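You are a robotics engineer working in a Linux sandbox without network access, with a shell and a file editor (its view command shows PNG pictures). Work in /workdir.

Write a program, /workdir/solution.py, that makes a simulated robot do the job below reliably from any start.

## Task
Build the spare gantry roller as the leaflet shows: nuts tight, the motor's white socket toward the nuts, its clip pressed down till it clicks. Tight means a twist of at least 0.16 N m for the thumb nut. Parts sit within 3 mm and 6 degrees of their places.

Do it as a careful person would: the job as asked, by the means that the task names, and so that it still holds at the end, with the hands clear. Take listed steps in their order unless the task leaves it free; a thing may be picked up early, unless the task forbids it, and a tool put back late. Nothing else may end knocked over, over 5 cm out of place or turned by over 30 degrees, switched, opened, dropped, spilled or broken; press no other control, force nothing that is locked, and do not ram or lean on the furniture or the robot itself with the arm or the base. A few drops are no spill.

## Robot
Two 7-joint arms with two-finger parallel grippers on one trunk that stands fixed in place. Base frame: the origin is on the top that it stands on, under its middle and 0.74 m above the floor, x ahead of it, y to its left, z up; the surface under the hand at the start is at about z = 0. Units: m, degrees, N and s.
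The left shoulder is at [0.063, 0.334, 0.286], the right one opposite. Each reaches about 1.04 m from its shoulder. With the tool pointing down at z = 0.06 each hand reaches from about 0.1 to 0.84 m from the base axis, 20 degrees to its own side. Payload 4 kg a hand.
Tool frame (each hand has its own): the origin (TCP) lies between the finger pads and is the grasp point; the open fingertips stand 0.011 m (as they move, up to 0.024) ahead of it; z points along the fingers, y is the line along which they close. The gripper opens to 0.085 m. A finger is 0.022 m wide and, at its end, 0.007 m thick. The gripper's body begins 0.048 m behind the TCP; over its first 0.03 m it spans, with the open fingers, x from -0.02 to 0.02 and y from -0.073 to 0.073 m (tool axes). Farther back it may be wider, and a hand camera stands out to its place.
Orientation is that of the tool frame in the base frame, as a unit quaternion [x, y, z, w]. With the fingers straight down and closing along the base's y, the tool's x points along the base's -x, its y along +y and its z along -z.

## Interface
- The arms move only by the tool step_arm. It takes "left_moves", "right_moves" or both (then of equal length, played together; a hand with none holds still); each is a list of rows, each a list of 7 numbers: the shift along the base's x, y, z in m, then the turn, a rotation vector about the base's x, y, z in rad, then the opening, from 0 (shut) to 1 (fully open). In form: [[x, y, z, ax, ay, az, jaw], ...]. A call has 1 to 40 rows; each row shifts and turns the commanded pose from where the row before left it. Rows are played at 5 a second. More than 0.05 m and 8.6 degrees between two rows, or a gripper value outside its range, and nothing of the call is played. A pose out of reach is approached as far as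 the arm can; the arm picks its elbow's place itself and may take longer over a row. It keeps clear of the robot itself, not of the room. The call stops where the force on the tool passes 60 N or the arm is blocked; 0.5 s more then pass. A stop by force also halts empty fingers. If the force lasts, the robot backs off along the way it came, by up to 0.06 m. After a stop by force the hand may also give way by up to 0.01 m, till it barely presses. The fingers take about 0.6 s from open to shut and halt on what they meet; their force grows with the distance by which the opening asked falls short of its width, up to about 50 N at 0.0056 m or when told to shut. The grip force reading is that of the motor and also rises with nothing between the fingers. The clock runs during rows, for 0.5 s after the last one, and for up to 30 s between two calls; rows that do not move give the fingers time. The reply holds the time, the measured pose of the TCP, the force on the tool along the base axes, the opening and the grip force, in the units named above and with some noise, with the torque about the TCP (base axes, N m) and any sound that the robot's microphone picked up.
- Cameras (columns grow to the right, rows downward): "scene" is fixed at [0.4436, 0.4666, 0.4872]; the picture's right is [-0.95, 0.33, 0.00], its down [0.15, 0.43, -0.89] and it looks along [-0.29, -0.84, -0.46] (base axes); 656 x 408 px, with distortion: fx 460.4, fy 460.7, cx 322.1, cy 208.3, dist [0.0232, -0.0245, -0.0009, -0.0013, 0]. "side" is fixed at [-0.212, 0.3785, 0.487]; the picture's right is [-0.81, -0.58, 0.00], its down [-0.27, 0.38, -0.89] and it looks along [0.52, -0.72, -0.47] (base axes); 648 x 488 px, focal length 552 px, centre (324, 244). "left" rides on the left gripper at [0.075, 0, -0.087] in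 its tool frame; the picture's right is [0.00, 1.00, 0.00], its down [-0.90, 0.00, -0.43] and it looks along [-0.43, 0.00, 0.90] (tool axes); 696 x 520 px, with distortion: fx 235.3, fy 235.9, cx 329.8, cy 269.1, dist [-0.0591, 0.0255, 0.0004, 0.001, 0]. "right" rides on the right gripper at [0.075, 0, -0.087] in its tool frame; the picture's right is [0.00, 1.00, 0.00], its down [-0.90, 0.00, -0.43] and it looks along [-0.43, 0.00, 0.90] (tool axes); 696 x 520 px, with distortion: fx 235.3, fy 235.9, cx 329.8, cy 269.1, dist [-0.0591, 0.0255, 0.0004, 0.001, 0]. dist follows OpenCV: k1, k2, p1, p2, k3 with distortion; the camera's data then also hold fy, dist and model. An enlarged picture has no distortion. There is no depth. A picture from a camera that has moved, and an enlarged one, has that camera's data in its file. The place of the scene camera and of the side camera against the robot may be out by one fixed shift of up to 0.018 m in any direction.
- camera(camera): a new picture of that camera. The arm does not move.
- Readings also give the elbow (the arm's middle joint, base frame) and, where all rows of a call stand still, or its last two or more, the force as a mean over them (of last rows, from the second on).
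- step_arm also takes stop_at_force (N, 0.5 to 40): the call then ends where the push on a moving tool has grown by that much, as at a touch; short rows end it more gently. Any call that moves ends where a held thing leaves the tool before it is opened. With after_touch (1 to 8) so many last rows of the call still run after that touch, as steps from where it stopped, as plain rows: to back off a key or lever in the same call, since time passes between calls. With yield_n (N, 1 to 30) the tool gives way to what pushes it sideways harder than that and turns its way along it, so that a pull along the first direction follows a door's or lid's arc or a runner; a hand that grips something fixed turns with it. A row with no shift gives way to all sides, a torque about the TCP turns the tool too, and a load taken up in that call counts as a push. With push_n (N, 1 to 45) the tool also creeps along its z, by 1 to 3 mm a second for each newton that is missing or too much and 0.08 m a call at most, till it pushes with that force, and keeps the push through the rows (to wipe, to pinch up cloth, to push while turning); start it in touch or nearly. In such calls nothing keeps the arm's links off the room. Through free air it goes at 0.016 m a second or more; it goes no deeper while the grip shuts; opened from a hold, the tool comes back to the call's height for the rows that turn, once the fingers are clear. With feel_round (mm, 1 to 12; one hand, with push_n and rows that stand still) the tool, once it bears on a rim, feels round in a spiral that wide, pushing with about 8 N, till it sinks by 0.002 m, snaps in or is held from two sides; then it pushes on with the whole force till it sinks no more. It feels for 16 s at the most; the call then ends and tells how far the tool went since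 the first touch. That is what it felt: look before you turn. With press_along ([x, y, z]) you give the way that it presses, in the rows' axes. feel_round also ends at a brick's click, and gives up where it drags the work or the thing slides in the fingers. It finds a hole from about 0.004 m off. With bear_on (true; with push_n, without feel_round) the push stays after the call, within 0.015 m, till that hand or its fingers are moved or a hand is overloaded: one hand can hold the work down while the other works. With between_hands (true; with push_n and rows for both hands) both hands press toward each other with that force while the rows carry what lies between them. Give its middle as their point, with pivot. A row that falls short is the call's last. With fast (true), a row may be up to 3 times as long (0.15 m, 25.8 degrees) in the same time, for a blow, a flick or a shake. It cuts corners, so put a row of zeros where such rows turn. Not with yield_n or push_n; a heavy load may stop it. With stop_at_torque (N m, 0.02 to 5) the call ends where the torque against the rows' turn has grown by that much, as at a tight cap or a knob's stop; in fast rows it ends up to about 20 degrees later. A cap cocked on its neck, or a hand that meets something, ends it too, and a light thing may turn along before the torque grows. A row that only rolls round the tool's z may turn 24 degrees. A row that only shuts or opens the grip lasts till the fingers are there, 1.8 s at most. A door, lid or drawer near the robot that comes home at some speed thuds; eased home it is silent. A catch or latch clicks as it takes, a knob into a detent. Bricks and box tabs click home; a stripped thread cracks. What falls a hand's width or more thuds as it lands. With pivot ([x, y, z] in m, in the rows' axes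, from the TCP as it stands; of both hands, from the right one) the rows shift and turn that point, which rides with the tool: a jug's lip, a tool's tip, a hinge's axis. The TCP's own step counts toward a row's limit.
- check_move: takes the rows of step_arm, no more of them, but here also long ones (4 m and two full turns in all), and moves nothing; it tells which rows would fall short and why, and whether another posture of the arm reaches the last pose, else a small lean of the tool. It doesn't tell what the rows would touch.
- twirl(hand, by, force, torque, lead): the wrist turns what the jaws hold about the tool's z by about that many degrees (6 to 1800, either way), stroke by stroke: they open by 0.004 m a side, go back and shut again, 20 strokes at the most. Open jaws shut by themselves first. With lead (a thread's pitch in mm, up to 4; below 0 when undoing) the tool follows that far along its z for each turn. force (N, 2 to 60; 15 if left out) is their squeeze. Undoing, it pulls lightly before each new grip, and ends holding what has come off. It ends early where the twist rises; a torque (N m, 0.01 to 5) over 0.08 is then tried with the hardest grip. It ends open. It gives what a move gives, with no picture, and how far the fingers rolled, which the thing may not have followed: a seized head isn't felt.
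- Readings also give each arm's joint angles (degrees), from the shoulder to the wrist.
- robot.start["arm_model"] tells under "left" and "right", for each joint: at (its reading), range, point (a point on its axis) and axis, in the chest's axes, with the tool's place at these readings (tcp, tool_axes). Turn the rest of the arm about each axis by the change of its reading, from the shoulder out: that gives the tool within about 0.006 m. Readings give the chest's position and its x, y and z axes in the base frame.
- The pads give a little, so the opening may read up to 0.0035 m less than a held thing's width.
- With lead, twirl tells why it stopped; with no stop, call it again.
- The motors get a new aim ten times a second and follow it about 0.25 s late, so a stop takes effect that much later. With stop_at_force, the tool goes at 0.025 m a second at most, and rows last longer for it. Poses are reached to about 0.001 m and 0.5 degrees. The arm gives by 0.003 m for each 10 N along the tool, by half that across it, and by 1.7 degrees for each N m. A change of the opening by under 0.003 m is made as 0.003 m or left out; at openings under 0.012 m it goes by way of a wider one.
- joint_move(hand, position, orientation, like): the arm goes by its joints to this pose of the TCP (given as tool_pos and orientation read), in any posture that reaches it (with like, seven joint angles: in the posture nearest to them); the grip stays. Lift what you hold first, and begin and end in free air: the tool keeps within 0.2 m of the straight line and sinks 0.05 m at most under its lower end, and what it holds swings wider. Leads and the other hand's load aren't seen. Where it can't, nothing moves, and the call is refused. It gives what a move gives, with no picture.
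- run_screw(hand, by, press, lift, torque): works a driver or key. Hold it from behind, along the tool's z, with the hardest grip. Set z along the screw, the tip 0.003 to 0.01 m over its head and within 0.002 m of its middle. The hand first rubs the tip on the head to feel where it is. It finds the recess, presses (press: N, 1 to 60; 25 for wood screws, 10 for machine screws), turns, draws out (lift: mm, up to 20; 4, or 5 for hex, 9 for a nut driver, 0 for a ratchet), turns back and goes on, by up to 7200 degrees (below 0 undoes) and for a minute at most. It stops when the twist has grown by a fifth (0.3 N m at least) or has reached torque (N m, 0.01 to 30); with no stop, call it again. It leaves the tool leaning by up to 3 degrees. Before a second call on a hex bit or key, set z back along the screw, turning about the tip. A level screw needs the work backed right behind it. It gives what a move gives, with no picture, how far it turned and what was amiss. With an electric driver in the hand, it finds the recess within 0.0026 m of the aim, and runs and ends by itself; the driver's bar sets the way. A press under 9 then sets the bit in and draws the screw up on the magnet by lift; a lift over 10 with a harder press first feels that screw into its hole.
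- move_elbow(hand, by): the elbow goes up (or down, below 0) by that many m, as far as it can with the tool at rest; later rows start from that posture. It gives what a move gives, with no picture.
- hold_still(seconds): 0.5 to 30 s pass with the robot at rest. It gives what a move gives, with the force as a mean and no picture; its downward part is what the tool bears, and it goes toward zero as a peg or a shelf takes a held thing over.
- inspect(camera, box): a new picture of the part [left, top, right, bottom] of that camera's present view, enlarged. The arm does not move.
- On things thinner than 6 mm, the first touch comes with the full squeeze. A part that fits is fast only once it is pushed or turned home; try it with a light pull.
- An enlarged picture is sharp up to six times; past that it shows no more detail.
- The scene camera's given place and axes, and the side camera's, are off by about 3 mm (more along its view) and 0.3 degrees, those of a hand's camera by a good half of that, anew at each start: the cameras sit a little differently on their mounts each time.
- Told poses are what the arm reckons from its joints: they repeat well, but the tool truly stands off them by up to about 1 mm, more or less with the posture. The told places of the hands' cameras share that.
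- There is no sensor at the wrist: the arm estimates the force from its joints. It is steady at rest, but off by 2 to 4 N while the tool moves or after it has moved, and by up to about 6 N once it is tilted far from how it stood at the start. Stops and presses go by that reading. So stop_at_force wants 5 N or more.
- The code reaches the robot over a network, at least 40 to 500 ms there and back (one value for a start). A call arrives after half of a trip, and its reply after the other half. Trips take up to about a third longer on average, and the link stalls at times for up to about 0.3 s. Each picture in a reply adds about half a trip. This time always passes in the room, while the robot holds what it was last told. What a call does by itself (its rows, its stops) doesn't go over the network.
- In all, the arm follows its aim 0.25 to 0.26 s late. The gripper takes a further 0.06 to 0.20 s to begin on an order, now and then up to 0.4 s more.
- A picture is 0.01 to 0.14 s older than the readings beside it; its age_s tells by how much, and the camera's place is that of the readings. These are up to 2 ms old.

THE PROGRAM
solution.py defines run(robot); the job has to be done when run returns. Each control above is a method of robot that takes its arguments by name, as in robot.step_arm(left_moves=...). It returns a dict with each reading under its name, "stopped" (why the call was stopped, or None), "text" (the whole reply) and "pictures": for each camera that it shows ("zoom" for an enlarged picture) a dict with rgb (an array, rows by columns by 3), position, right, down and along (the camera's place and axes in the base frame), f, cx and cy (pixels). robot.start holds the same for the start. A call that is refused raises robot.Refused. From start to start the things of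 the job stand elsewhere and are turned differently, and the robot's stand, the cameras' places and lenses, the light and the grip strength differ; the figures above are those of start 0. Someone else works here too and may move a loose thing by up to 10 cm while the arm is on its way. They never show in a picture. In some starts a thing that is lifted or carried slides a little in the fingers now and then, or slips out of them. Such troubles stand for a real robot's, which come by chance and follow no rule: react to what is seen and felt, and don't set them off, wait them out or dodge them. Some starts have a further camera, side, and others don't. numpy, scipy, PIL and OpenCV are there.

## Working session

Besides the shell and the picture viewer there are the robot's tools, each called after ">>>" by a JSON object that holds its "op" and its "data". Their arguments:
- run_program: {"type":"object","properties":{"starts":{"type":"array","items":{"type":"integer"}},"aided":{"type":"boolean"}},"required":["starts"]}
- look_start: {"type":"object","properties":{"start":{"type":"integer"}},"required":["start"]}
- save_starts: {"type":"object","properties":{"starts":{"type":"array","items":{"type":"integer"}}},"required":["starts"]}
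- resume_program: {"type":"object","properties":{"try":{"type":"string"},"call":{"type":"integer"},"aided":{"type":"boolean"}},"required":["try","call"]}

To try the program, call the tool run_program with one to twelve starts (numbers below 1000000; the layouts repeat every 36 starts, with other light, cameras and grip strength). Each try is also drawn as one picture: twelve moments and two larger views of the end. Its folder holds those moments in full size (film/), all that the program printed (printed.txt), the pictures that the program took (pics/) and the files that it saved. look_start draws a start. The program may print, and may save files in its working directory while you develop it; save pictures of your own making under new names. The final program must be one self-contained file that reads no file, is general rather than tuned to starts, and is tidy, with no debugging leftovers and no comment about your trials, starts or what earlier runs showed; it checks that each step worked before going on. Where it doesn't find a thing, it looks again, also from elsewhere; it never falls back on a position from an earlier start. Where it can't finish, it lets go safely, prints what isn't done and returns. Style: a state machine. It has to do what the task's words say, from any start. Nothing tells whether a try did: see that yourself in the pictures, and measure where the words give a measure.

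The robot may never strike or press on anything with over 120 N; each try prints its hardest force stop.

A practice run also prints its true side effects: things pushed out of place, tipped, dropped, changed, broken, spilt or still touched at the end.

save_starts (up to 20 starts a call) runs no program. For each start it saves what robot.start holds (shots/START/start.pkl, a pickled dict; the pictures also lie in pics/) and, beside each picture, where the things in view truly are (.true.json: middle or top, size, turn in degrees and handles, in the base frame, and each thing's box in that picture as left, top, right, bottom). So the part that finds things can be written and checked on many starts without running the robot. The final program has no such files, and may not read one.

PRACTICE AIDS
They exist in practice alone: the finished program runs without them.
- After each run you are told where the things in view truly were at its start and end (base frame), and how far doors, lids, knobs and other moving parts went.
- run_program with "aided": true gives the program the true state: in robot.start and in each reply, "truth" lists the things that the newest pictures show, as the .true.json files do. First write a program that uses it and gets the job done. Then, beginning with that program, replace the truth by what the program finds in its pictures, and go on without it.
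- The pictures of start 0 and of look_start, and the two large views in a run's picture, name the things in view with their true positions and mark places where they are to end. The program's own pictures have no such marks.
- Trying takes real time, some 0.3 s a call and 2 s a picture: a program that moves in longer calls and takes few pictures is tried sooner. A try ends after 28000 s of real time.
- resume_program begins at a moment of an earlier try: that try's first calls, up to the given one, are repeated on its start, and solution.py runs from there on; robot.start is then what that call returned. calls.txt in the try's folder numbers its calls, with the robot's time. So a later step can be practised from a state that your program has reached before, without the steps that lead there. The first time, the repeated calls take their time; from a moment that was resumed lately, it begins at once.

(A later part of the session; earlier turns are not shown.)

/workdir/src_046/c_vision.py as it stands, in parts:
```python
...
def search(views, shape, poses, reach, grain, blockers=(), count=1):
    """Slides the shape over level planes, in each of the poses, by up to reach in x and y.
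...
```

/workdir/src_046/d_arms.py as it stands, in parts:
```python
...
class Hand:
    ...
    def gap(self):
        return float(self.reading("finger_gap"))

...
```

>>> {"op": "run_program", "data": {"starts": [3031,3072,3122,3152,3174,3223,3242,3285]}}

```text
start 3031: the program ran to its end; ended at 1075 s after 463 calls; force stops 0; side effects: none; picture: runs/046_start3031/film.png
truly, at the start (base frame, m): spacer middle [0.43, 0.179, 0.005], turned 158.0 degrees; spacer middle [0.187, 0.11, 0.005], turned 46.0 degrees; grooved wheel middle [0.4, -0.086, 0.007], turned -49.0 degrees; spacer middle [0.236, 0.104, 0.005], turned 83.0 degrees; spacer middle [0.332, 0.25, 0.005], turned -99.0 degrees; grooved wheel middle [0.265, 0.265, 0.007], turned 51.0 degrees; spacer middle [0.192, 0.061, 0.005], turned -88.0 degrees; spacer middle [0.274, 0.083, 0.005], turned -126.0 degrees; grooved wheel middle [0.323, 0.158, 0.007], turned -81.0 degrees; belt idler middle [0.36, 0.296, 0.006], turned -125.0 degrees; belt idler middle [0.154, 0.286, 0.006], turned -124.0 degrees; motor plate middle [0.218, -0.173, 0.021], turned 87.0 degrees; stepper motor middle [0.272, -0.372, 0.024], turned 127.0 degrees; thumb nut middle [0.158, -0.123, 0.009], turned -136.0 degrees; thumb nut middle [0.097, -0.18, 0.009], turned 177.0 degrees; thumb nut middle [0.221, -0.419, 0.009], turned 81.0 degrees
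truly, at the end (base frame, m): spacer middle [0.281, -0.072, 0.045], turned 156.0 degrees; spacer middle [0.281, 0.012, 0.045], turned 32.0 degrees; grooved wheel middle [0.282, 0.012, 0.033], turned -47.0 degrees; spacer middle [0.23, -0.03, 0.021], turned 85.0 degrees; spacer middle [0.23, -0.03, 0.045], turned -65.0 degrees; grooved wheel middle [0.281, -0.072, 0.033], turned 52.0 degrees; spacer middle [0.281, -0.072, 0.021], turned -135.0 degrees; spacer middle [0.282, 0.012, 0.021], turned -122.0 degrees; grooved wheel middle [0.23, -0.03, 0.033], turned -69.0 degrees; belt idler middle [0.308, -0.044, 0.037], turned -62.0 degrees; belt idler middle [0.308, -0.016, 0.037], turned 177.0 degrees; motor plate middle [0.284, -0.03, 0.061], turned -91.0 degrees; stepper motor middle [0.326, -0.032, 0.067], turned -91.0 degrees; thumb nut middle [0.282, 0.012, 0.067], turned -143.0 degrees; thumb nut middle [0.281, -0.072, 0.067], turned 120.0 degrees; thumb nut middle [0.23, -0.03, 0.067], turned -64.0 degrees
pick: the fingers did not get the wheel
A nut stands fast at a twist of 0.42 N m.
A nut stands fast at a twist of 0.36 N m.
A nut stands fast at a twist of 0.29 N m.
insert: the clip does not go down
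The clip has clicked; the gantry roller is built.

start 3072: the program ran to its end; ended at 1013 s after 441 calls; force stops 0; side effects: none; picture: runs/046_start3072/film.png
truly, at the start (base frame, m): spacer middle [0.432, 0.035, 0.005], turned 149.0 degrees; spacer middle [0.094, -0.114, 0.005], turned 104.0 degrees; grooved wheel middle [0.278, 0.156, 0.007], turned 31.0 degrees; spacer middle [0.081, -0.077, 0.005], turned -129.0 degrees; spacer middle [0.382, 0.129, 0.005], turned 171.0 degrees; grooved wheel middle [0.334, 0.091, 0.007], turned -5.0 degrees; spacer middle [0.134, 0.297, 0.005], turned -158.0 degrees; spacer middle [0.268, 0.267, 0.005], turned -24.0 degrees; grooved wheel middle [0.073, 0.211, 0.007], turned 62.0 degrees; belt idler middle [0.22, 0.186, 0.006], turned -1.0 degrees; belt idler middle [0.29, 0.212, 0.006], turned 33.0 degrees; motor plate middle [0.318, -0.199, 0.024], turned -125.0 degrees; stepper motor middle [0.403, -0.274, 0.024], turned -3.0 degrees; thumb nut middle [0.044, -0.233, 0.009], turned 58.0 degrees; thumb nut middle [0.186, -0.286, 0.009], turned -101.0 degrees; thumb nut middle [0.419, -0.156, 0.009], turned -98.0 degrees
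truly, at the end (base frame, m): spacer middle [0.282, 0.013, 0.021], turned 161.0 degrees; spacer middle [0.23, -0.029, 0.021], turned 74.0 degrees; grooved wheel middle [0.281, -0.071, 0.033], turned -1.0 degrees; spacer middle [0.281, -0.071, 0.045], turned -149.0 degrees; spacer middle [0.281, -0.071, 0.021], turned 169.0 degrees; grooved wheel middle [0.282, 0.012, 0.033], turned 20.0 degrees; spacer middle [0.23, -0.029, 0.045], turned -144.0 degrees; spacer middle [0.282, 0.013, 0.045], turned -45.0 degrees; grooved wheel middle [0.23, -0.029, 0.033], turned 0.0 degrees; belt idler middle [0.308, -0.016, 0.037], turned -45.0 degrees; belt idler middle [0.307, -0.044, 0.037], turned -12.0 degrees; motor plate middle [0.284, -0.029, 0.061], turned -90.0 degrees; stepper motor middle [0.326, -0.03, 0.067], turned -90.0 degrees; thumb nut middle [0.23, -0.029, 0.067], turned 60.0 degrees; thumb nut middle [0.281, -0.072, 0.067], turned 131.0 degrees; thumb nut middle [0.282, 0.012, 0.067], turned -167.0 degrees
A nut stands fast at a twist of 0.35 N m.
A nut stands fast at a twist of 0.82 N m.
A nut stands fast at a twist of 0.39 N m.
The clip has clicked; the gantry roller is built.

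start 3122: the program ran to its end; ended at 922 s after 441 calls; force stops 0; side effects: none; picture: runs/046_start3122/film.png
truly, at the start (base frame, m): spacer middle [0.415, 0.114, 0.005], turned -174.0 degrees; spacer middle [0.12, 0.13, 0.005], turned -9.0 degrees; grooved wheel middle [0.286, 0.176, 0.007], turned -176.0 degrees; spacer middle [0.243, 0.243, 0.005], turned -175.0 degrees; spacer middle [0.385, 0.199, 0.005], turned 70.0 degrees; grooved wheel middle [0.022, 0.208, 0.007], turned 166.0 degrees; spacer middle [0.362, 0.107, 0.005], turned -114.0 degrees; spacer middle [0.295, 0.068, 0.005], turned -132.0 degrees; grooved wheel middle [0.329, 0.333, 0.007], turned 31.0 degrees; belt idler middle [0.182, 0.072, 0.006], turned -17.0 degrees; belt idler middle [0.385, 0.16, 0.006], turned -156.0 degrees; motor plate middle [0.216, -0.236, 0.022], turned -40.0 degrees; stepper motor middle [0.184, -0.369, 0.024], turned 54.0 degrees; thumb nut middle [0.494, -0.308, 0.009], turned -139.0 degrees; thumb nut middle [0.164, 0.022, 0.009], turned -117.0 degrees; thumb nut middle [0.373, -0.17, 0.009], turned -47.0 degrees
truly, at the end (base frame, m): spacer middle [0.23, -0.029, 0.021], turned -158.0 degrees; spacer middle [0.281, 0.012, 0.045], turned -41.0 degrees; grooved wheel middle [0.281, 0.012, 0.033], turned -179.0 degrees; spacer middle [0.23, -0.03, 0.045], turned 169.0 degrees; spacer middle [0.281, -0.072, 0.045], turned 57.0 degrees; spacer middle [0.281, -0.072, 0.021], turned -110.0 degrees; spacer middle [0.281, 0.012, 0.021], turned -134.0 degrees; grooved wheel middle [0.23, -0.029, 0.033], turned 31.0 degrees; belt idler middle [0.307, -0.044, 0.037], turned -68.0 degrees; belt idler middle [0.308, -0.016, 0.037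], turned -155.0 degrees; motor plate middle [0.284, -0.03, 0.061], turned -90.0 degrees; stepper motor middle [0.326, -0.029, 0.067], turned -90.0 degrees; thumb nut middle [0.23, -0.029, 0.067], turned 144.0 degrees; thumb nut middle [0.282, 0.012, 0.067], turned 142.0 degrees; thumb nut middle [0.281, -0.072, 0.067], turned -102.0 degrees; motor clip middle [0.329, -0.03, 0.083], turned 90.0 degrees
pick: the right arm was stopped: stopped in row 6 (right hand): the held thing left the tool; the commanded pose is now the measured one
A nut stands fast at a twist of 1.01 N m.
A nut stands fast at a twist of 0.33 N m.
A nut stands fast at a twist of 0.47 N m.
The clip has clicked; the gantry roller is built.

start 3152: the program ran to its end; ended at 1185 s after 470 calls; force stops 0; side effects: none; picture: runs/046_start3152/film.png
truly, at the start (base frame, m): spacer middle [0.167, 0.154, 0.005], turned 31.0 degrees; spacer middle [0.1, 0.065, 0.005], turned -108.0 degrees; grooved wheel middle [0.212, 0.208, 0.007], turned 123.0 degrees; spacer middle [0.386, 0.285, 0.005], turned 20.0 degrees; spacer middle [0.261, 0.114, 0.005], turned -178.0 degrees; grooved wheel middle [0.112, 0.244, 0.007], turned 175.0 degrees; spacer middle [0.098, -0.093, 0.005], turned -22.0 degrees; spacer middle [0.345, 0.023, 0.005], turned -40.0 degrees; grooved wheel middle [0.213, 0.091, 0.007], turned -151.0 degrees; belt idler middle [0.288, 0.294, 0.006], turned -121.0 degrees; belt idler middle [0.182, 0.268, 0.006], turned 137.0 degrees; motor plate middle [0.28, -0.204, 0.023], turned -147.0 degrees; stepper motor middle [0.357, -0.347, 0.038], turned 112.0 degrees; thumb nut middle [0.037, -0.412, 0.009], turned 107.0 degrees; thumb nut middle [0.141,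 -0.236, 0.009], turned 43.0 degrees; thumb nut middle [0.518, -0.378, 0.009], turned -70.0 degrees
truly, at the end (base frame, m): spacer middle [0.232, 0.013, 0.045], turned 16.0 degrees; spacer middle [0.18, -0.029, 0.021], turned -126.0 degrees; grooved wheel middle [0.231, -0.072, 0.033], turned 92.0 degrees; spacer middle [0.231, -0.071, 0.045], turned 20.0 degrees; spacer middle [0.23, -0.071, 0.021], turned -179.0 degrees; grooved wheel middle [0.18, -0.029, 0.033], turned -168.0 degrees; spacer middle [0.18, -0.029, 0.045], turned -37.0 degrees; spacer middle [0.232, 0.012, 0.021], turned -57.0 degrees; grooved wheel middle [0.232, 0.013, 0.033], turned -121.0 degrees; belt idler middle [0.257, -0.044, 0.037], turned -101.0 degrees; belt idler middle [0.257, -0.016, 0.037], turned 138.0 degrees; motor plate middle [0.234, -0.029, 0.061], turned -90.0 degrees; stepper motor middle [0.276, -0.029, 0.067], turned -91.0 degrees; thumb nut middle [0.18, -0.029, 0.067], turned 53.0 degrees; thumb nut middle [0.231, -0.072, 0.067], turned -23.0 degrees; thumb nut middle [0.232, 0.012, 0.067], turned -18.0 degrees
A nut stands fast at a twist of 0.41 N m.
A nut stands fast at a twist of 0.35 N m.
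A nut stands fast at a twist of 0.58 N m.
The clip has clicked; the gantry roller is built.

start 3174: the program ran to its end; ended at 990 s after 434 calls; force stops 0; side effects: none; picture: runs/046_start3174/film.png
truly, at the start (base frame, m): spacer middle [0.175, -0.001, 0.005], turned 73.0 degrees; spacer middle [0.145, 0.066, 0.005], turned -47.0 degrees; grooved wheel middle [0.097, 0.228, 0.007], turned -19.0 degrees; spacer middle [0.366, 0.093, 0.005], turned -129.0 degrees; spacer middle [0.167, 0.132, 0.005], turned 68.0 degrees; grooved wheel middle [0.232, 0.313, 0.007], turned 7.0 degrees; spacer middle [0.303, 0.086, 0.005], turned -106.0 degrees; spacer middle [0.323, 0.188, 0.005], turned 107.0 degrees; grooved wheel middle [0.37, 0.153, 0.007], turned -15.0 degrees; belt idler middle [0.381, 0.032, 0.006], turned -28.0 degrees; belt idler middle [0.398, 0.248, 0.006], turned -85.0 degrees; motor plate middle [0.369, -0.206, 0.022], turned -102.0 degrees; stepper motor middle [0.463, -0.345, 0.038], turned -74.0 degrees; thumb nut middle [0.151, -0.052, 0.009], turned -21.0 degrees; thumb nut middle [0.471, -0.41, 0.009], turned -123.0 degrees; thumb nut middle [0.413, -0.461, 0.009], turned -156.0 degrees
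truly, at the end (base frame, m): spacer middle [0.281, -0.071, 0.021], turned 67.0 degrees; spacer middle [0.282, 0.013, 0.045], turned -63.0 degrees; grooved wheel middle [0.281, -0.071, 0.033], turned 11.0 degrees; spacer middle [0.23, -0.029, 0.021], turned -155.0 degrees; spacer middle [0.281, -0.071, 0.045], turned 36.0 degrees; grooved wheel middle [0.23, -0.029, 0.033], turned -41.0 degrees; spacer middle [0.282, 0.013, 0.021], turned -108.0 degrees; spacer middle [0.23, -0.029, 0.045], turned 106.0 degrees; grooved wheel middle [0.282, 0.013, 0.033], turned -33.0 degrees; belt idler middle [0.307, -0.044, 0.037], turned -31.0 degrees; belt idler middle [0.308, -0.016, 0.037], turned -102.0 degrees; motor plate middle [0.284, -0.029, 0.061], turned -90.0 degrees; stepper motor middle [0.326, -0.029, 0.067], turned -90.0 degrees; thumb nut middle [0.282, 0.012, 0.067], turned -125.0 degrees; thumb nut middle [0.281, -0.072, 0.067], turned -91.0 degrees; thumb nut middle [0.23, -0.029, 0.067], turned 148.0 degrees
bring: the right arm was stopped: stopped (right hand): the held thing left the tool; the commanded pose is now the measured one
A nut stands fast at a twist of 0.29 N m.
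A nut stands fast at a twist of 0.29 N m.
A nut stands fast at a twist of 0.32 N m.
The clip has clicked; the gantry roller is built.

start 3223: the program ran to its end; ended at 1146 s after 510 calls; force stops 0; side effects: none; picture: runs/046_start3223/film.png
truly, at the start (base frame, m): spacer middle [0.087, -0.177, 0.005], turned 89.0 degrees; spacer middle [0.257, -0.387, 0.005], turned 109.0 degrees; grooved wheel middle [0.388, -0.03, 0.007], turned -160.0 degrees; spacer middle [0.379, 0.076, 0.005], turned -131.0 degrees; spacer middle [0.265, -0.063, 0.005], turned 1.0 degrees; grooved wheel middle [0.049, -0.12, 0.007], turned 65.0 degrees; spacer middle [0.155, -0.072, 0.005], turned 29.0 degrees; spacer middle [0.254, -0.126, 0.005], turned 24.0 degrees; grooved wheel middle [0.35, -0.199, 0.007], turned 113.0 degrees; belt idler middle [0.296, -0.166, 0.006], turned -34.0 degrees; belt idler middle [0.228, -0.049, 0.006], turned 42.0 degrees; motor plate middle [0.152, -0.504, 0.025], turned 107.0 degrees; stepper motor middle [0.065, -0.622, 0.038], turned -178.0 degrees; thumb nut middle [0.142, -0.38, 0.009], turned 122.0 degrees; thumb nut middle [0.34, -0.481, 0.009], turned -131.0 degrees; thumb nut middle [0.392, -0.594, 0.009], turned 43.0 degrees
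truly, at the end (base frame, m): spacer middle [0.231, -0.238, 0.045], turned 91.0 degrees; grooved wheel middle [0.18, -0.279, 0.033], turned 40.0 degrees; spacer middle [0.18, -0.279, 0.045], turned -100.0 degrees; spacer middle [0.231, -0.321, 0.021], turned 45.0 degrees; grooved wheel middle [0.23, -0.322, 0.033], turned 75.0 degrees; spacer middle [0.232, -0.238, 0.021], turned 11.0 degrees; grooved wheel middle [0.232, -0.238, 0.033], turned 81.0 degrees; belt idler middle [0.258, -0.266, 0.037], turned -172.0 degrees; belt idler middle [0.257, -0.294, 0.037], turned 85.0 degrees; motor plate middle [0.234, -0.279, 0.061], turned -91.0 degrees; stepper motor middle [0.276, -0.28, 0.067], turned -91.0 degrees; thumb nut middle [0.18, -0.279, 0.067], turned -78.0 degrees; thumb nut middle [0.232, -0.238, 0.067], turned 165.0 degrees; thumb nut middle [0.23, -0.322, 0.067], turned 67.0 degrees; motor clip middle [0.279, -0.28, 0.083], turned -91.0 degrees; bolt plate middle [0.233, -0.28, 0.036], turned -91.0 degrees
pick: the fingers did not get the spacer
pick: the left arm was stopped: stopped in row 8 (left hand): the held thing left the tool; the commanded pose is now the measured one
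A nut stands fast at a twist of 0.43 N m.
A nut stands fast at a twist of 0.49 N m.
A nut stands fast at a twist of 0.56 N m.
The clip has clicked; the gantry roller is built.

start 3242: the program ran to its end; ended at 1232 s after 466 calls; force stops 0; side effects: none; picture: runs/046_start3242/film.png
truly, at the start (base frame, m): spacer middle [0.374, 0.512, 0.005], turned 54.0 degrees; spacer middle [0.211, 0.349, 0.005], turned -10.0 degrees; grooved wheel middle [0.316, 0.394, 0.007], turned -143.0 degrees; spacer middle [0.159, 0.168, 0.005], turned -160.0 degrees; spacer middle [0.208, 0.265, 0.005], turned 23.0 degrees; grooved wheel middle [0.096, 0.223, 0.007], turned -47.0 degrees; spacer middle [0.214, 0.459, 0.005], turned -71.0 degrees; spacer middle [0.107, 0.507, 0.005], turned -39.0 degrees; grooved wheel middle [0.398, 0.399, 0.007], turned 170.0 degrees; belt idler middle [0.253, 0.431, 0.006], turned -110.0 degrees; belt idler middle [0.313, 0.481, 0.006], turned -18.0 degrees; motor plate middle [0.172, -0.055, 0.011], turned -171.0 degrees; stepper motor middle [0.113, 0.087, 0.038], turned 33.0 degrees; thumb nut middle [0.356, -0.108, 0.009], turned 131.0 degrees; thumb nut middle [0.445, -0.161, 0.009], turned -131.0 degrees; thumb nut middle [0.451, -0.089, 0.009], turned 156.0 degrees
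truly, at the end (base frame, m): spacer middle [0.282, 0.212, 0.045], turned 67.0 degrees; spacer middle [0.23, 0.17, 0.021], turned -22.0 degrees; grooved wheel middle [0.281, 0.128, 0.033], turned -158.0 degrees; spacer middle [0.281, 0.212, 0.021], turned -177.0 degrees; spacer middle [0.281, 0.128, 0.021], turned 7.0 degrees; grooved wheel middle [0.282, 0.212, 0.033], turned -64.0 degrees; spacer middle [0.281, 0.128, 0.045], turned -51.0 degrees; spacer middle [0.23, 0.17, 0.045], turned -35.0 degrees; grooved wheel middle [0.23, 0.17, 0.033], turned 174.0 degrees; belt idler middle [0.308, 0.184, 0.037], turned 159.0 degrees; belt idler middle [0.307, 0.156, 0.037], turned -126.0 degrees; motor plate middle [0.284, 0.17, 0.061], turned -90.0 degrees; stepper motor middle [0.326, 0.17, 0.067], turned -90.0 degrees; thumb nut middle [0.282, 0.212, 0.067], turned 23.0 degrees; thumb nut middle [0.23, 0.17, 0.067], turned 134.0 degrees; thumb nut middle [0.281, 0.128, 0.067], turned 100.0 degrees
A nut stands fast at a twist of 0.27 N m.
A nut stands fast at a twist of 0.34 N m.
bring: the left arm was stopped: stopped (left hand): the held thing left the tool; the commanded pose is now the measured one
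A nut stands fast at a twist of 0.31 N m.
pick: the right arm was stopped: stopped in row 7 (right hand): the held thing left the tool; the commanded pose is now the measured one
The clip has clicked; the gantry roller is built.

start 3285: the program ran to its end; ended at 1114 s after 495 calls; force stops 0; side effects: none; picture: runs/046_start3285/film.png
truly, at the start (base frame, m): spacer middle [0.271, 0.098, 0.005], turned 151.0 degrees; spacer middle [0.377, 0.059, 0.005], turned -36.0 degrees; grooved wheel middle [0.365, 0.194, 0.007], turned -4.0 degrees; spacer middle [0.36, -0.157, 0.005], turned -58.0 degrees; spacer middle [0.134, -0.001, 0.005], turned -48.0 degrees; grooved wheel middle [0.137, 0.101, 0.007], turned 51.0 degrees; spacer middle [0.143, 0.19, 0.005], turned 47.0 degrees; spacer middle [0.397, -0.057, 0.005], turned -121.0 degrees; grooved wheel middle [0.42, 0.162, 0.007], turned -4.0 degrees; belt idler middle [0.146, 0.319, 0.006], turned -103.0 degrees; belt idler middle [0.544, 0.222, 0.006], turned 96.0 degrees; motor plate middle [0.197, -0.229, 0.022], turned -174.0 degrees; stepper motor middle [0.042, -0.154, 0.038], turned 79.0 degrees; thumb nut middle [0.406, -0.315, 0.009], turned 95.0 degrees; thumb nut middle [0.332, -0.281, 0.009], turned -170.0 degrees; thumb nut middle [0.274, -0.507, 0.009], turned 85.0 degrees
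truly, at the end (base frame, m): spacer middle [0.28, -0.072, 0.021], turned 134.0 degrees; spacer middle [0.28, -0.072, 0.045], turned -37.0 degrees; grooved wheel middle [0.28, -0.072, 0.033], turned 22.0 degrees; spacer middle [0.229, -0.029, 0.021], turned 7.0 degrees; spacer middle [0.281, 0.012, 0.045], turned -53.0 degrees; grooved wheel middle [0.281, 0.012, 0.033], turned 7.0 degrees; spacer middle [0.229, -0.029, 0.045], turned 29.0 degrees; spacer middle [0.281, 0.012, 0.021], turned -121.0 degrees; grooved wheel middle [0.229, -0.029, 0.033], turned -3.0 degrees; belt idler middle [0.307, -0.044, 0.037], turned -44.0 degrees; belt idler middle [0.307, -0.016, 0.037], turned 35.0 degrees; motor plate middle [0.283, -0.029, 0.061], turned -91.0 degrees; stepper motor middle [0.325, -0.03, 0.067], turned -91.0 degrees; thumb nut middle [0.229, -0.029, 0.067], turned -61.0 degrees; thumb nut middle [0.28, -0.072, 0.067], turned -178.0 degrees; thumb nut middle [0.281, 0.012, 0.067], turned 87.0 degrees
bring: the right arm was stopped: stopped (right hand): the held thing left the tool; the commanded pose is now the measured one
bring: the right arm was stopped: stopped (right hand): the held thing left the tool; the commanded pose is now the measured one
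A nut stands fast at a twist of 0.58 N m.
A nut stands fast at a twist of 0.53 N m.
A nut stands fast at a twist of 0.29 N m.
The clip has clicked; the gantry roller is built.
```

```bash
cd /workdir && cmp solution.py final_046.py && echo same; cat dev/ends2.py; python dev/ends2.py 046
```

```text
same
"""last picture of each try of a final build"""
import sys,glob,os,cv2,numpy as np
ims=[]
for d in sorted(glob.glob(f'/workdir/runs/{sys.argv[1]}_*')):
    f=sorted(glob.glob(d+'/pics/*.png'),key=lambda f:int(os.path.basename(f).split('_')[0]))[-1]
    im=cv2.resize(cv2.imread(f),(400,300)); cv2.putText(im,d.split('start')[-1],(4,18),0,.6,(0,255,255),2); ims.append(im)
while len(ims)%4: ims.append(0*ims[0])
cv2.imwrite('/workdir/view/a.png',np.vstack([np.hstack(ims[i:i+4]) for i in range(0,len(ims),4)]))
```

View /workdir/view/a.png

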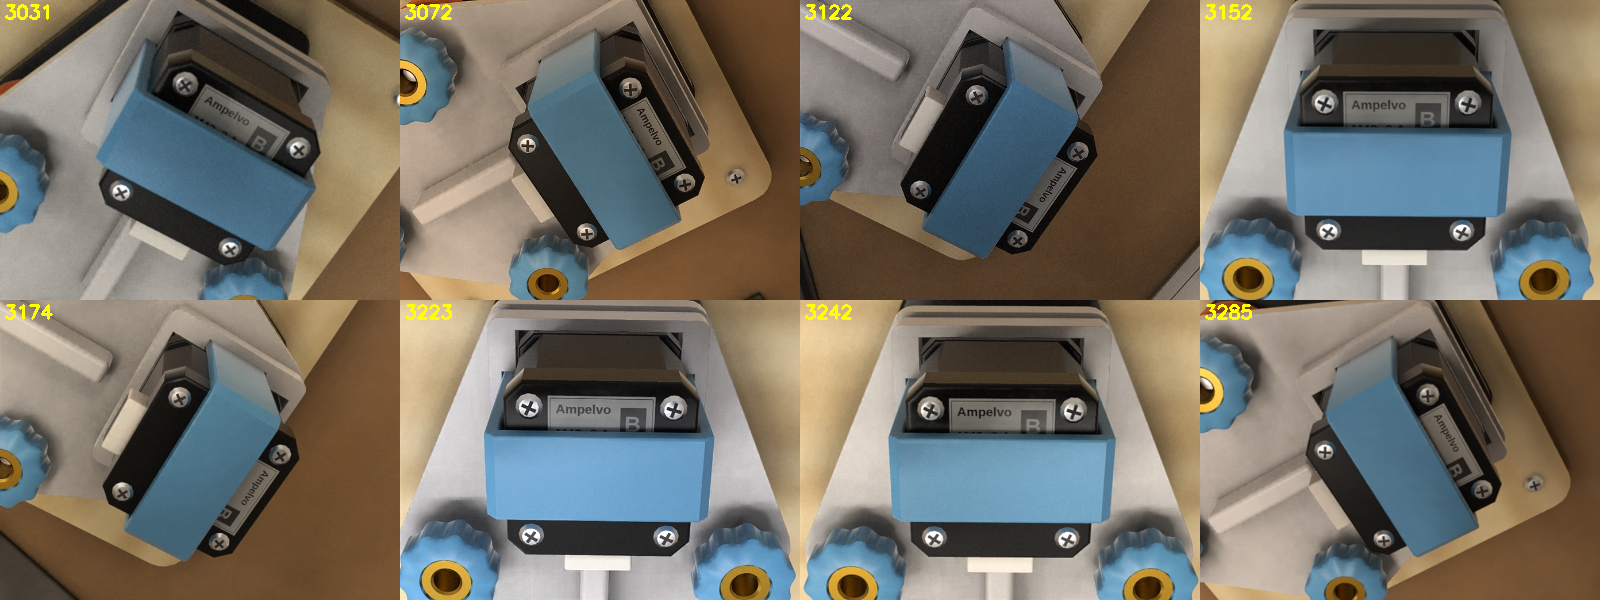

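```bash
cd /workdir && ls runs/046_start3122 && head -5 runs/046_start3122/calls.txt | cut -c1-300; grep -il -E "crack|strip" runs/046_*/calls.txt; grep -h -o -i -E "heard[^\"]{0,40}" runs/046_*/calls.txt | sort | uniq -c; cat dev/bycall.py; tail -45 runs/046_start3031/calls.txt | cut -c1-150
```

```text
calls.txt
film
film.png
pics
printed.txt
solution.py
1 3.9 s joint_move
2 5.0 s hold_still
3 5.1 s inspect
4 11.7 s joint_move
5 12.8 s hold_still
"""pictures of a final-build try by call number"""
import sys,glob,os,cv2,json,numpy as np
def files(run):
    d=sorted(glob.glob(f'/workdir/runs/{run}*'))[0]
    calls=[int(l.split()[0]) for l in open(d+'/calls.txt') if l.split()[-1] in ('camera','inspect')]
    fs=[f for f in sorted(glob.glob(d+'/pics/*.png'),key=lambda f:int(os.path.basename(f).split('_')[0])) if not os.path.basename(f).startswith('000')]
    return dict(zip(calls,fs[-len(calls):]))
if __name__=='__main__':
    F=files(sys.argv[1]); ims=[]
    for n in map(int,sys.argv[2:]):
        im=cv2.resize(cv2.imread(F[n]),(400,300)); j=json.load(open(F[n][:-4]+'.json'))
        cv2.putText(im,'%d %s'%(n,(np.array(j['position'])*1e3).round().astype(int)),(4,18),0,.55,(0,255,255),2); ims.append(im)
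    while len(ims)%4: ims.append(0*ims[0])
    cv2.imwrite('/workdir/view/a.png',np.vstack([np.hstack(ims[i:i+4]) for i in range(0,len(ims),4)]))
416 953.6 s inspect
417 954.1 s inspect
418 959.1 s step_arm
419 960.4 s step_arm
420 962.4 s step_arm
421 962.5 s inspect
422 969.6 s joint_move
423 969.7 s inspect
424 973.9 s step_arm
425 975.3 s step_arm
426 977.6 s step_arm
427 981.8 s joint_move
428 982.0 s inspect
429 986.9 s step_arm
430 988.2 s step_arm
431 990.4 s step_arm
432 995.0 s joint_move
433 995.1 s inspect
434 999.3 s step_arm
435 1001.2 s step_arm
436 1003.5 s step_arm
437 1009.5 s joint_move
438 1015.5 s joint_move
439 1016.7 s joint_move
440 1016.9 s inspect
441 1017.4 s inspect
442 1021.5 s step_arm
443 1038.6 s step_arm
444 1040.4 s step_arm
445 1046.8 s joint_move
446 1048.3 s joint_move
447 1048.4 s inspect
448 1048.9 s inspect
449 1053.5 s step_arm
450 1055.4 s step_arm
451 1057.2 s step_arm
452 1058.9 s step_arm
453 1062.3 s joint_move
454 1065.9 s step_arm
455 1068.2 s step_arm
456 1070.4 s step_arm
457 1072.0 s step_arm
458 1073.7 s step_arm
459 1073.8 s inspect
460 1075.2 s step_arm
```

View /workdir/runs/046_start3031/film.png

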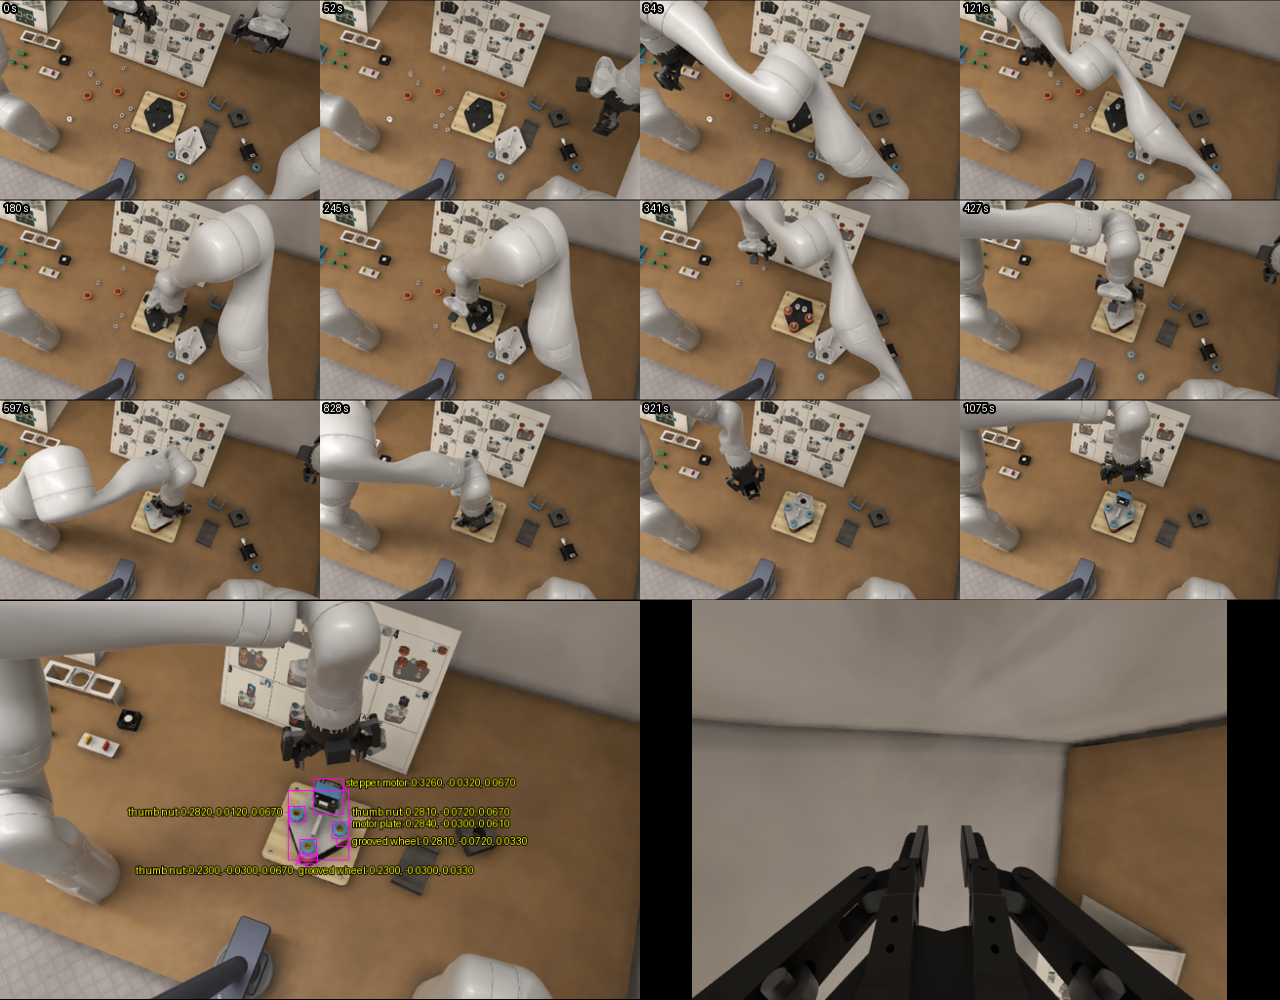

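```bash
cd /workdir && grep -H "stands fast" runs/*/printed.txt | awk '{v=$(NF-2); n++; if (v>0.6) print $1, v} END {print n" nuts"}' | sed 's/printed.txt:A//' | head -30
```

```text
runs/037_start205/ 0.71
runs/041_start301/ 0.81
runs/043_start371/ 0.73
runs/043_start371/ 0.61
runs/043_start371/ 0.78
runs/043_start381/ 0.74
runs/043_start381/ 0.84
runs/043_start391/ 0.61
runs/043_start395/ 0.66
runs/044_start2260/ 0.63
runs/046_start3072/ 0.82
runs/046_start3122/ 1.01
111 nuts
```

```bash
cd /workdir && for r in 043_start381 043_start371; do echo == $r; grep -n -B14 "^A nut\|stands fast" runs/$r/log.txt | head -0; awk '/ T\[/ {print}' runs/$r/log.txt | python -c "
import sys,re
rows=[]
for l in sys.stdin:
    m=re.search(r'^#(\d+).* F\[(.*?)\] gap([\d.]+) gf(\d+) q\[(.*?)\].* T\[(.*?)\]',l)
    if m: rows.append((int(m[1]),float(m[3]),int(m[4]),m[2],[float(x) for x in m[6].split(',')],m[5].split()[-1]))
hi=[i for i,r in enumerate(rows) if r[4][2]>0.7]
if hi:
    for r in rows[max(0,hi[0]-9):hi[0]+5]: print(r)
"; done
```

```text
== 043_start381
(259, 27.3, 18, '-2.0, 0.1, 1.9', [0.06, -0.3, 0.04], '-73')
(260, 27.3, 17, '-1.8, 0.0, 1.4', [-0.08, -0.18, 0.11], '-83')
(261, 27.3, 18, '-0.6, 0.5, 0.8', [-0.25, -0.03, 0.24], '-92')
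(264, 28.3, 18, '-1.8, 2.9, 1.2', [0.08, -0.35, 0.38], '-73')
(265, 28.3, 18, '-1.5, 4.0, 0.3', [-0.07, -0.24, 0.38], '-83')
(266, 27.3, 17, '-3.4, 2.3, 1.8', [-0.39, -0.56, 0.08], '-92')
(269, 28.1, 28, '0.7, 2.6, 1.2', [-0.55, -0.06, 0.32], '-75')
(270, 27.3, 26, '-2.3, 0.9, -0.2', [-0.04, -0.2, 0.38], '-80')
(271, 27.6, 27, '-2.5, 1.1, 1.2', [-0.3, -0.34, 0.59], '-84')
(272, 28.3, 29, '-1.7, 1.9, 1.6', [-0.16, -0.14, 0.74], '-89')
(273, 28.3, 27, '0.7, -0.9, -0.3', [-0.16, -0.09, 0.43], '-94')
(274, 28.3, 26, '-0.4, -1.1, -0.6', [-0.09, -0.13, 0.26], '-98')
(275, 28.1, 24, '-1.9, -0.5, -0.5', [0.2, -0.08, 0.39], '-103')
(276, 27.3, 22, '-1.5, 2.3, 0.8', [-0.23, -0.07, 0.2], '-108')
== 043_start371
(222, 27.5, 22, '-0.6, 4.9, -0.6', [-0.29, 0.41, 0.08], '-51')
(223, 28.1, 25, '-1.0, 5.1, -0.9', [-0.2, 0.27, 0.19], '-56')
(224, 28.4, 27, '-0.5, 4.2, -0.3', [-0.16, 0.26, 0.25], '-60')
(225, 28.4, 26, '0.8, 3.7, -1.7', [0.2, 0.32, 0.05], '-65')
(226, 28.1, 26, '0.7, 4.0, -1.5', [-0.12, 0.21, -0.06], '-70')
(229, 28.4, 55, '-2.1, 3.0, 1.8', [-0.1, 0.11, 0.21], '-52')
(230, 28.4, 55, '-0.2, 2.1, 0.4', [0.16, 0.49, 0.1], '-58')
(231, 27.5, 55, '-0.8, 3.8, -0.1', [0.04, 0.19, -0.18], '-62')
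(232, 27.2, 54, '-0.3, 2.6, -0.2', [-0.1, 0.29, 0.52], '-66')
(233, 28.1, 55, '-0.7, 3.3, 1.1', [0.0, 0.16, 0.73], '-71')
(234, 28.4, 55, '0.0, 3.7, -1.5', [0.12, 0.28, 0.52], '-75')
(235, 28.4, 55, '1.1, 4.4, -0.4', [-0.28, 0.23, 0.32], '-80')
(236, 28.4, 54, '0.0, 4.4, 0.0', [-0.07, 0.17, 0.1], '-85')
(245, 28.4, 54, '1.6, -0.1, -1.0', [0.01, 0.56, -0.17], '-152')
```

```bash
cd /workdir; cmp solution.py final_046.py
```

```text
(no output)
```

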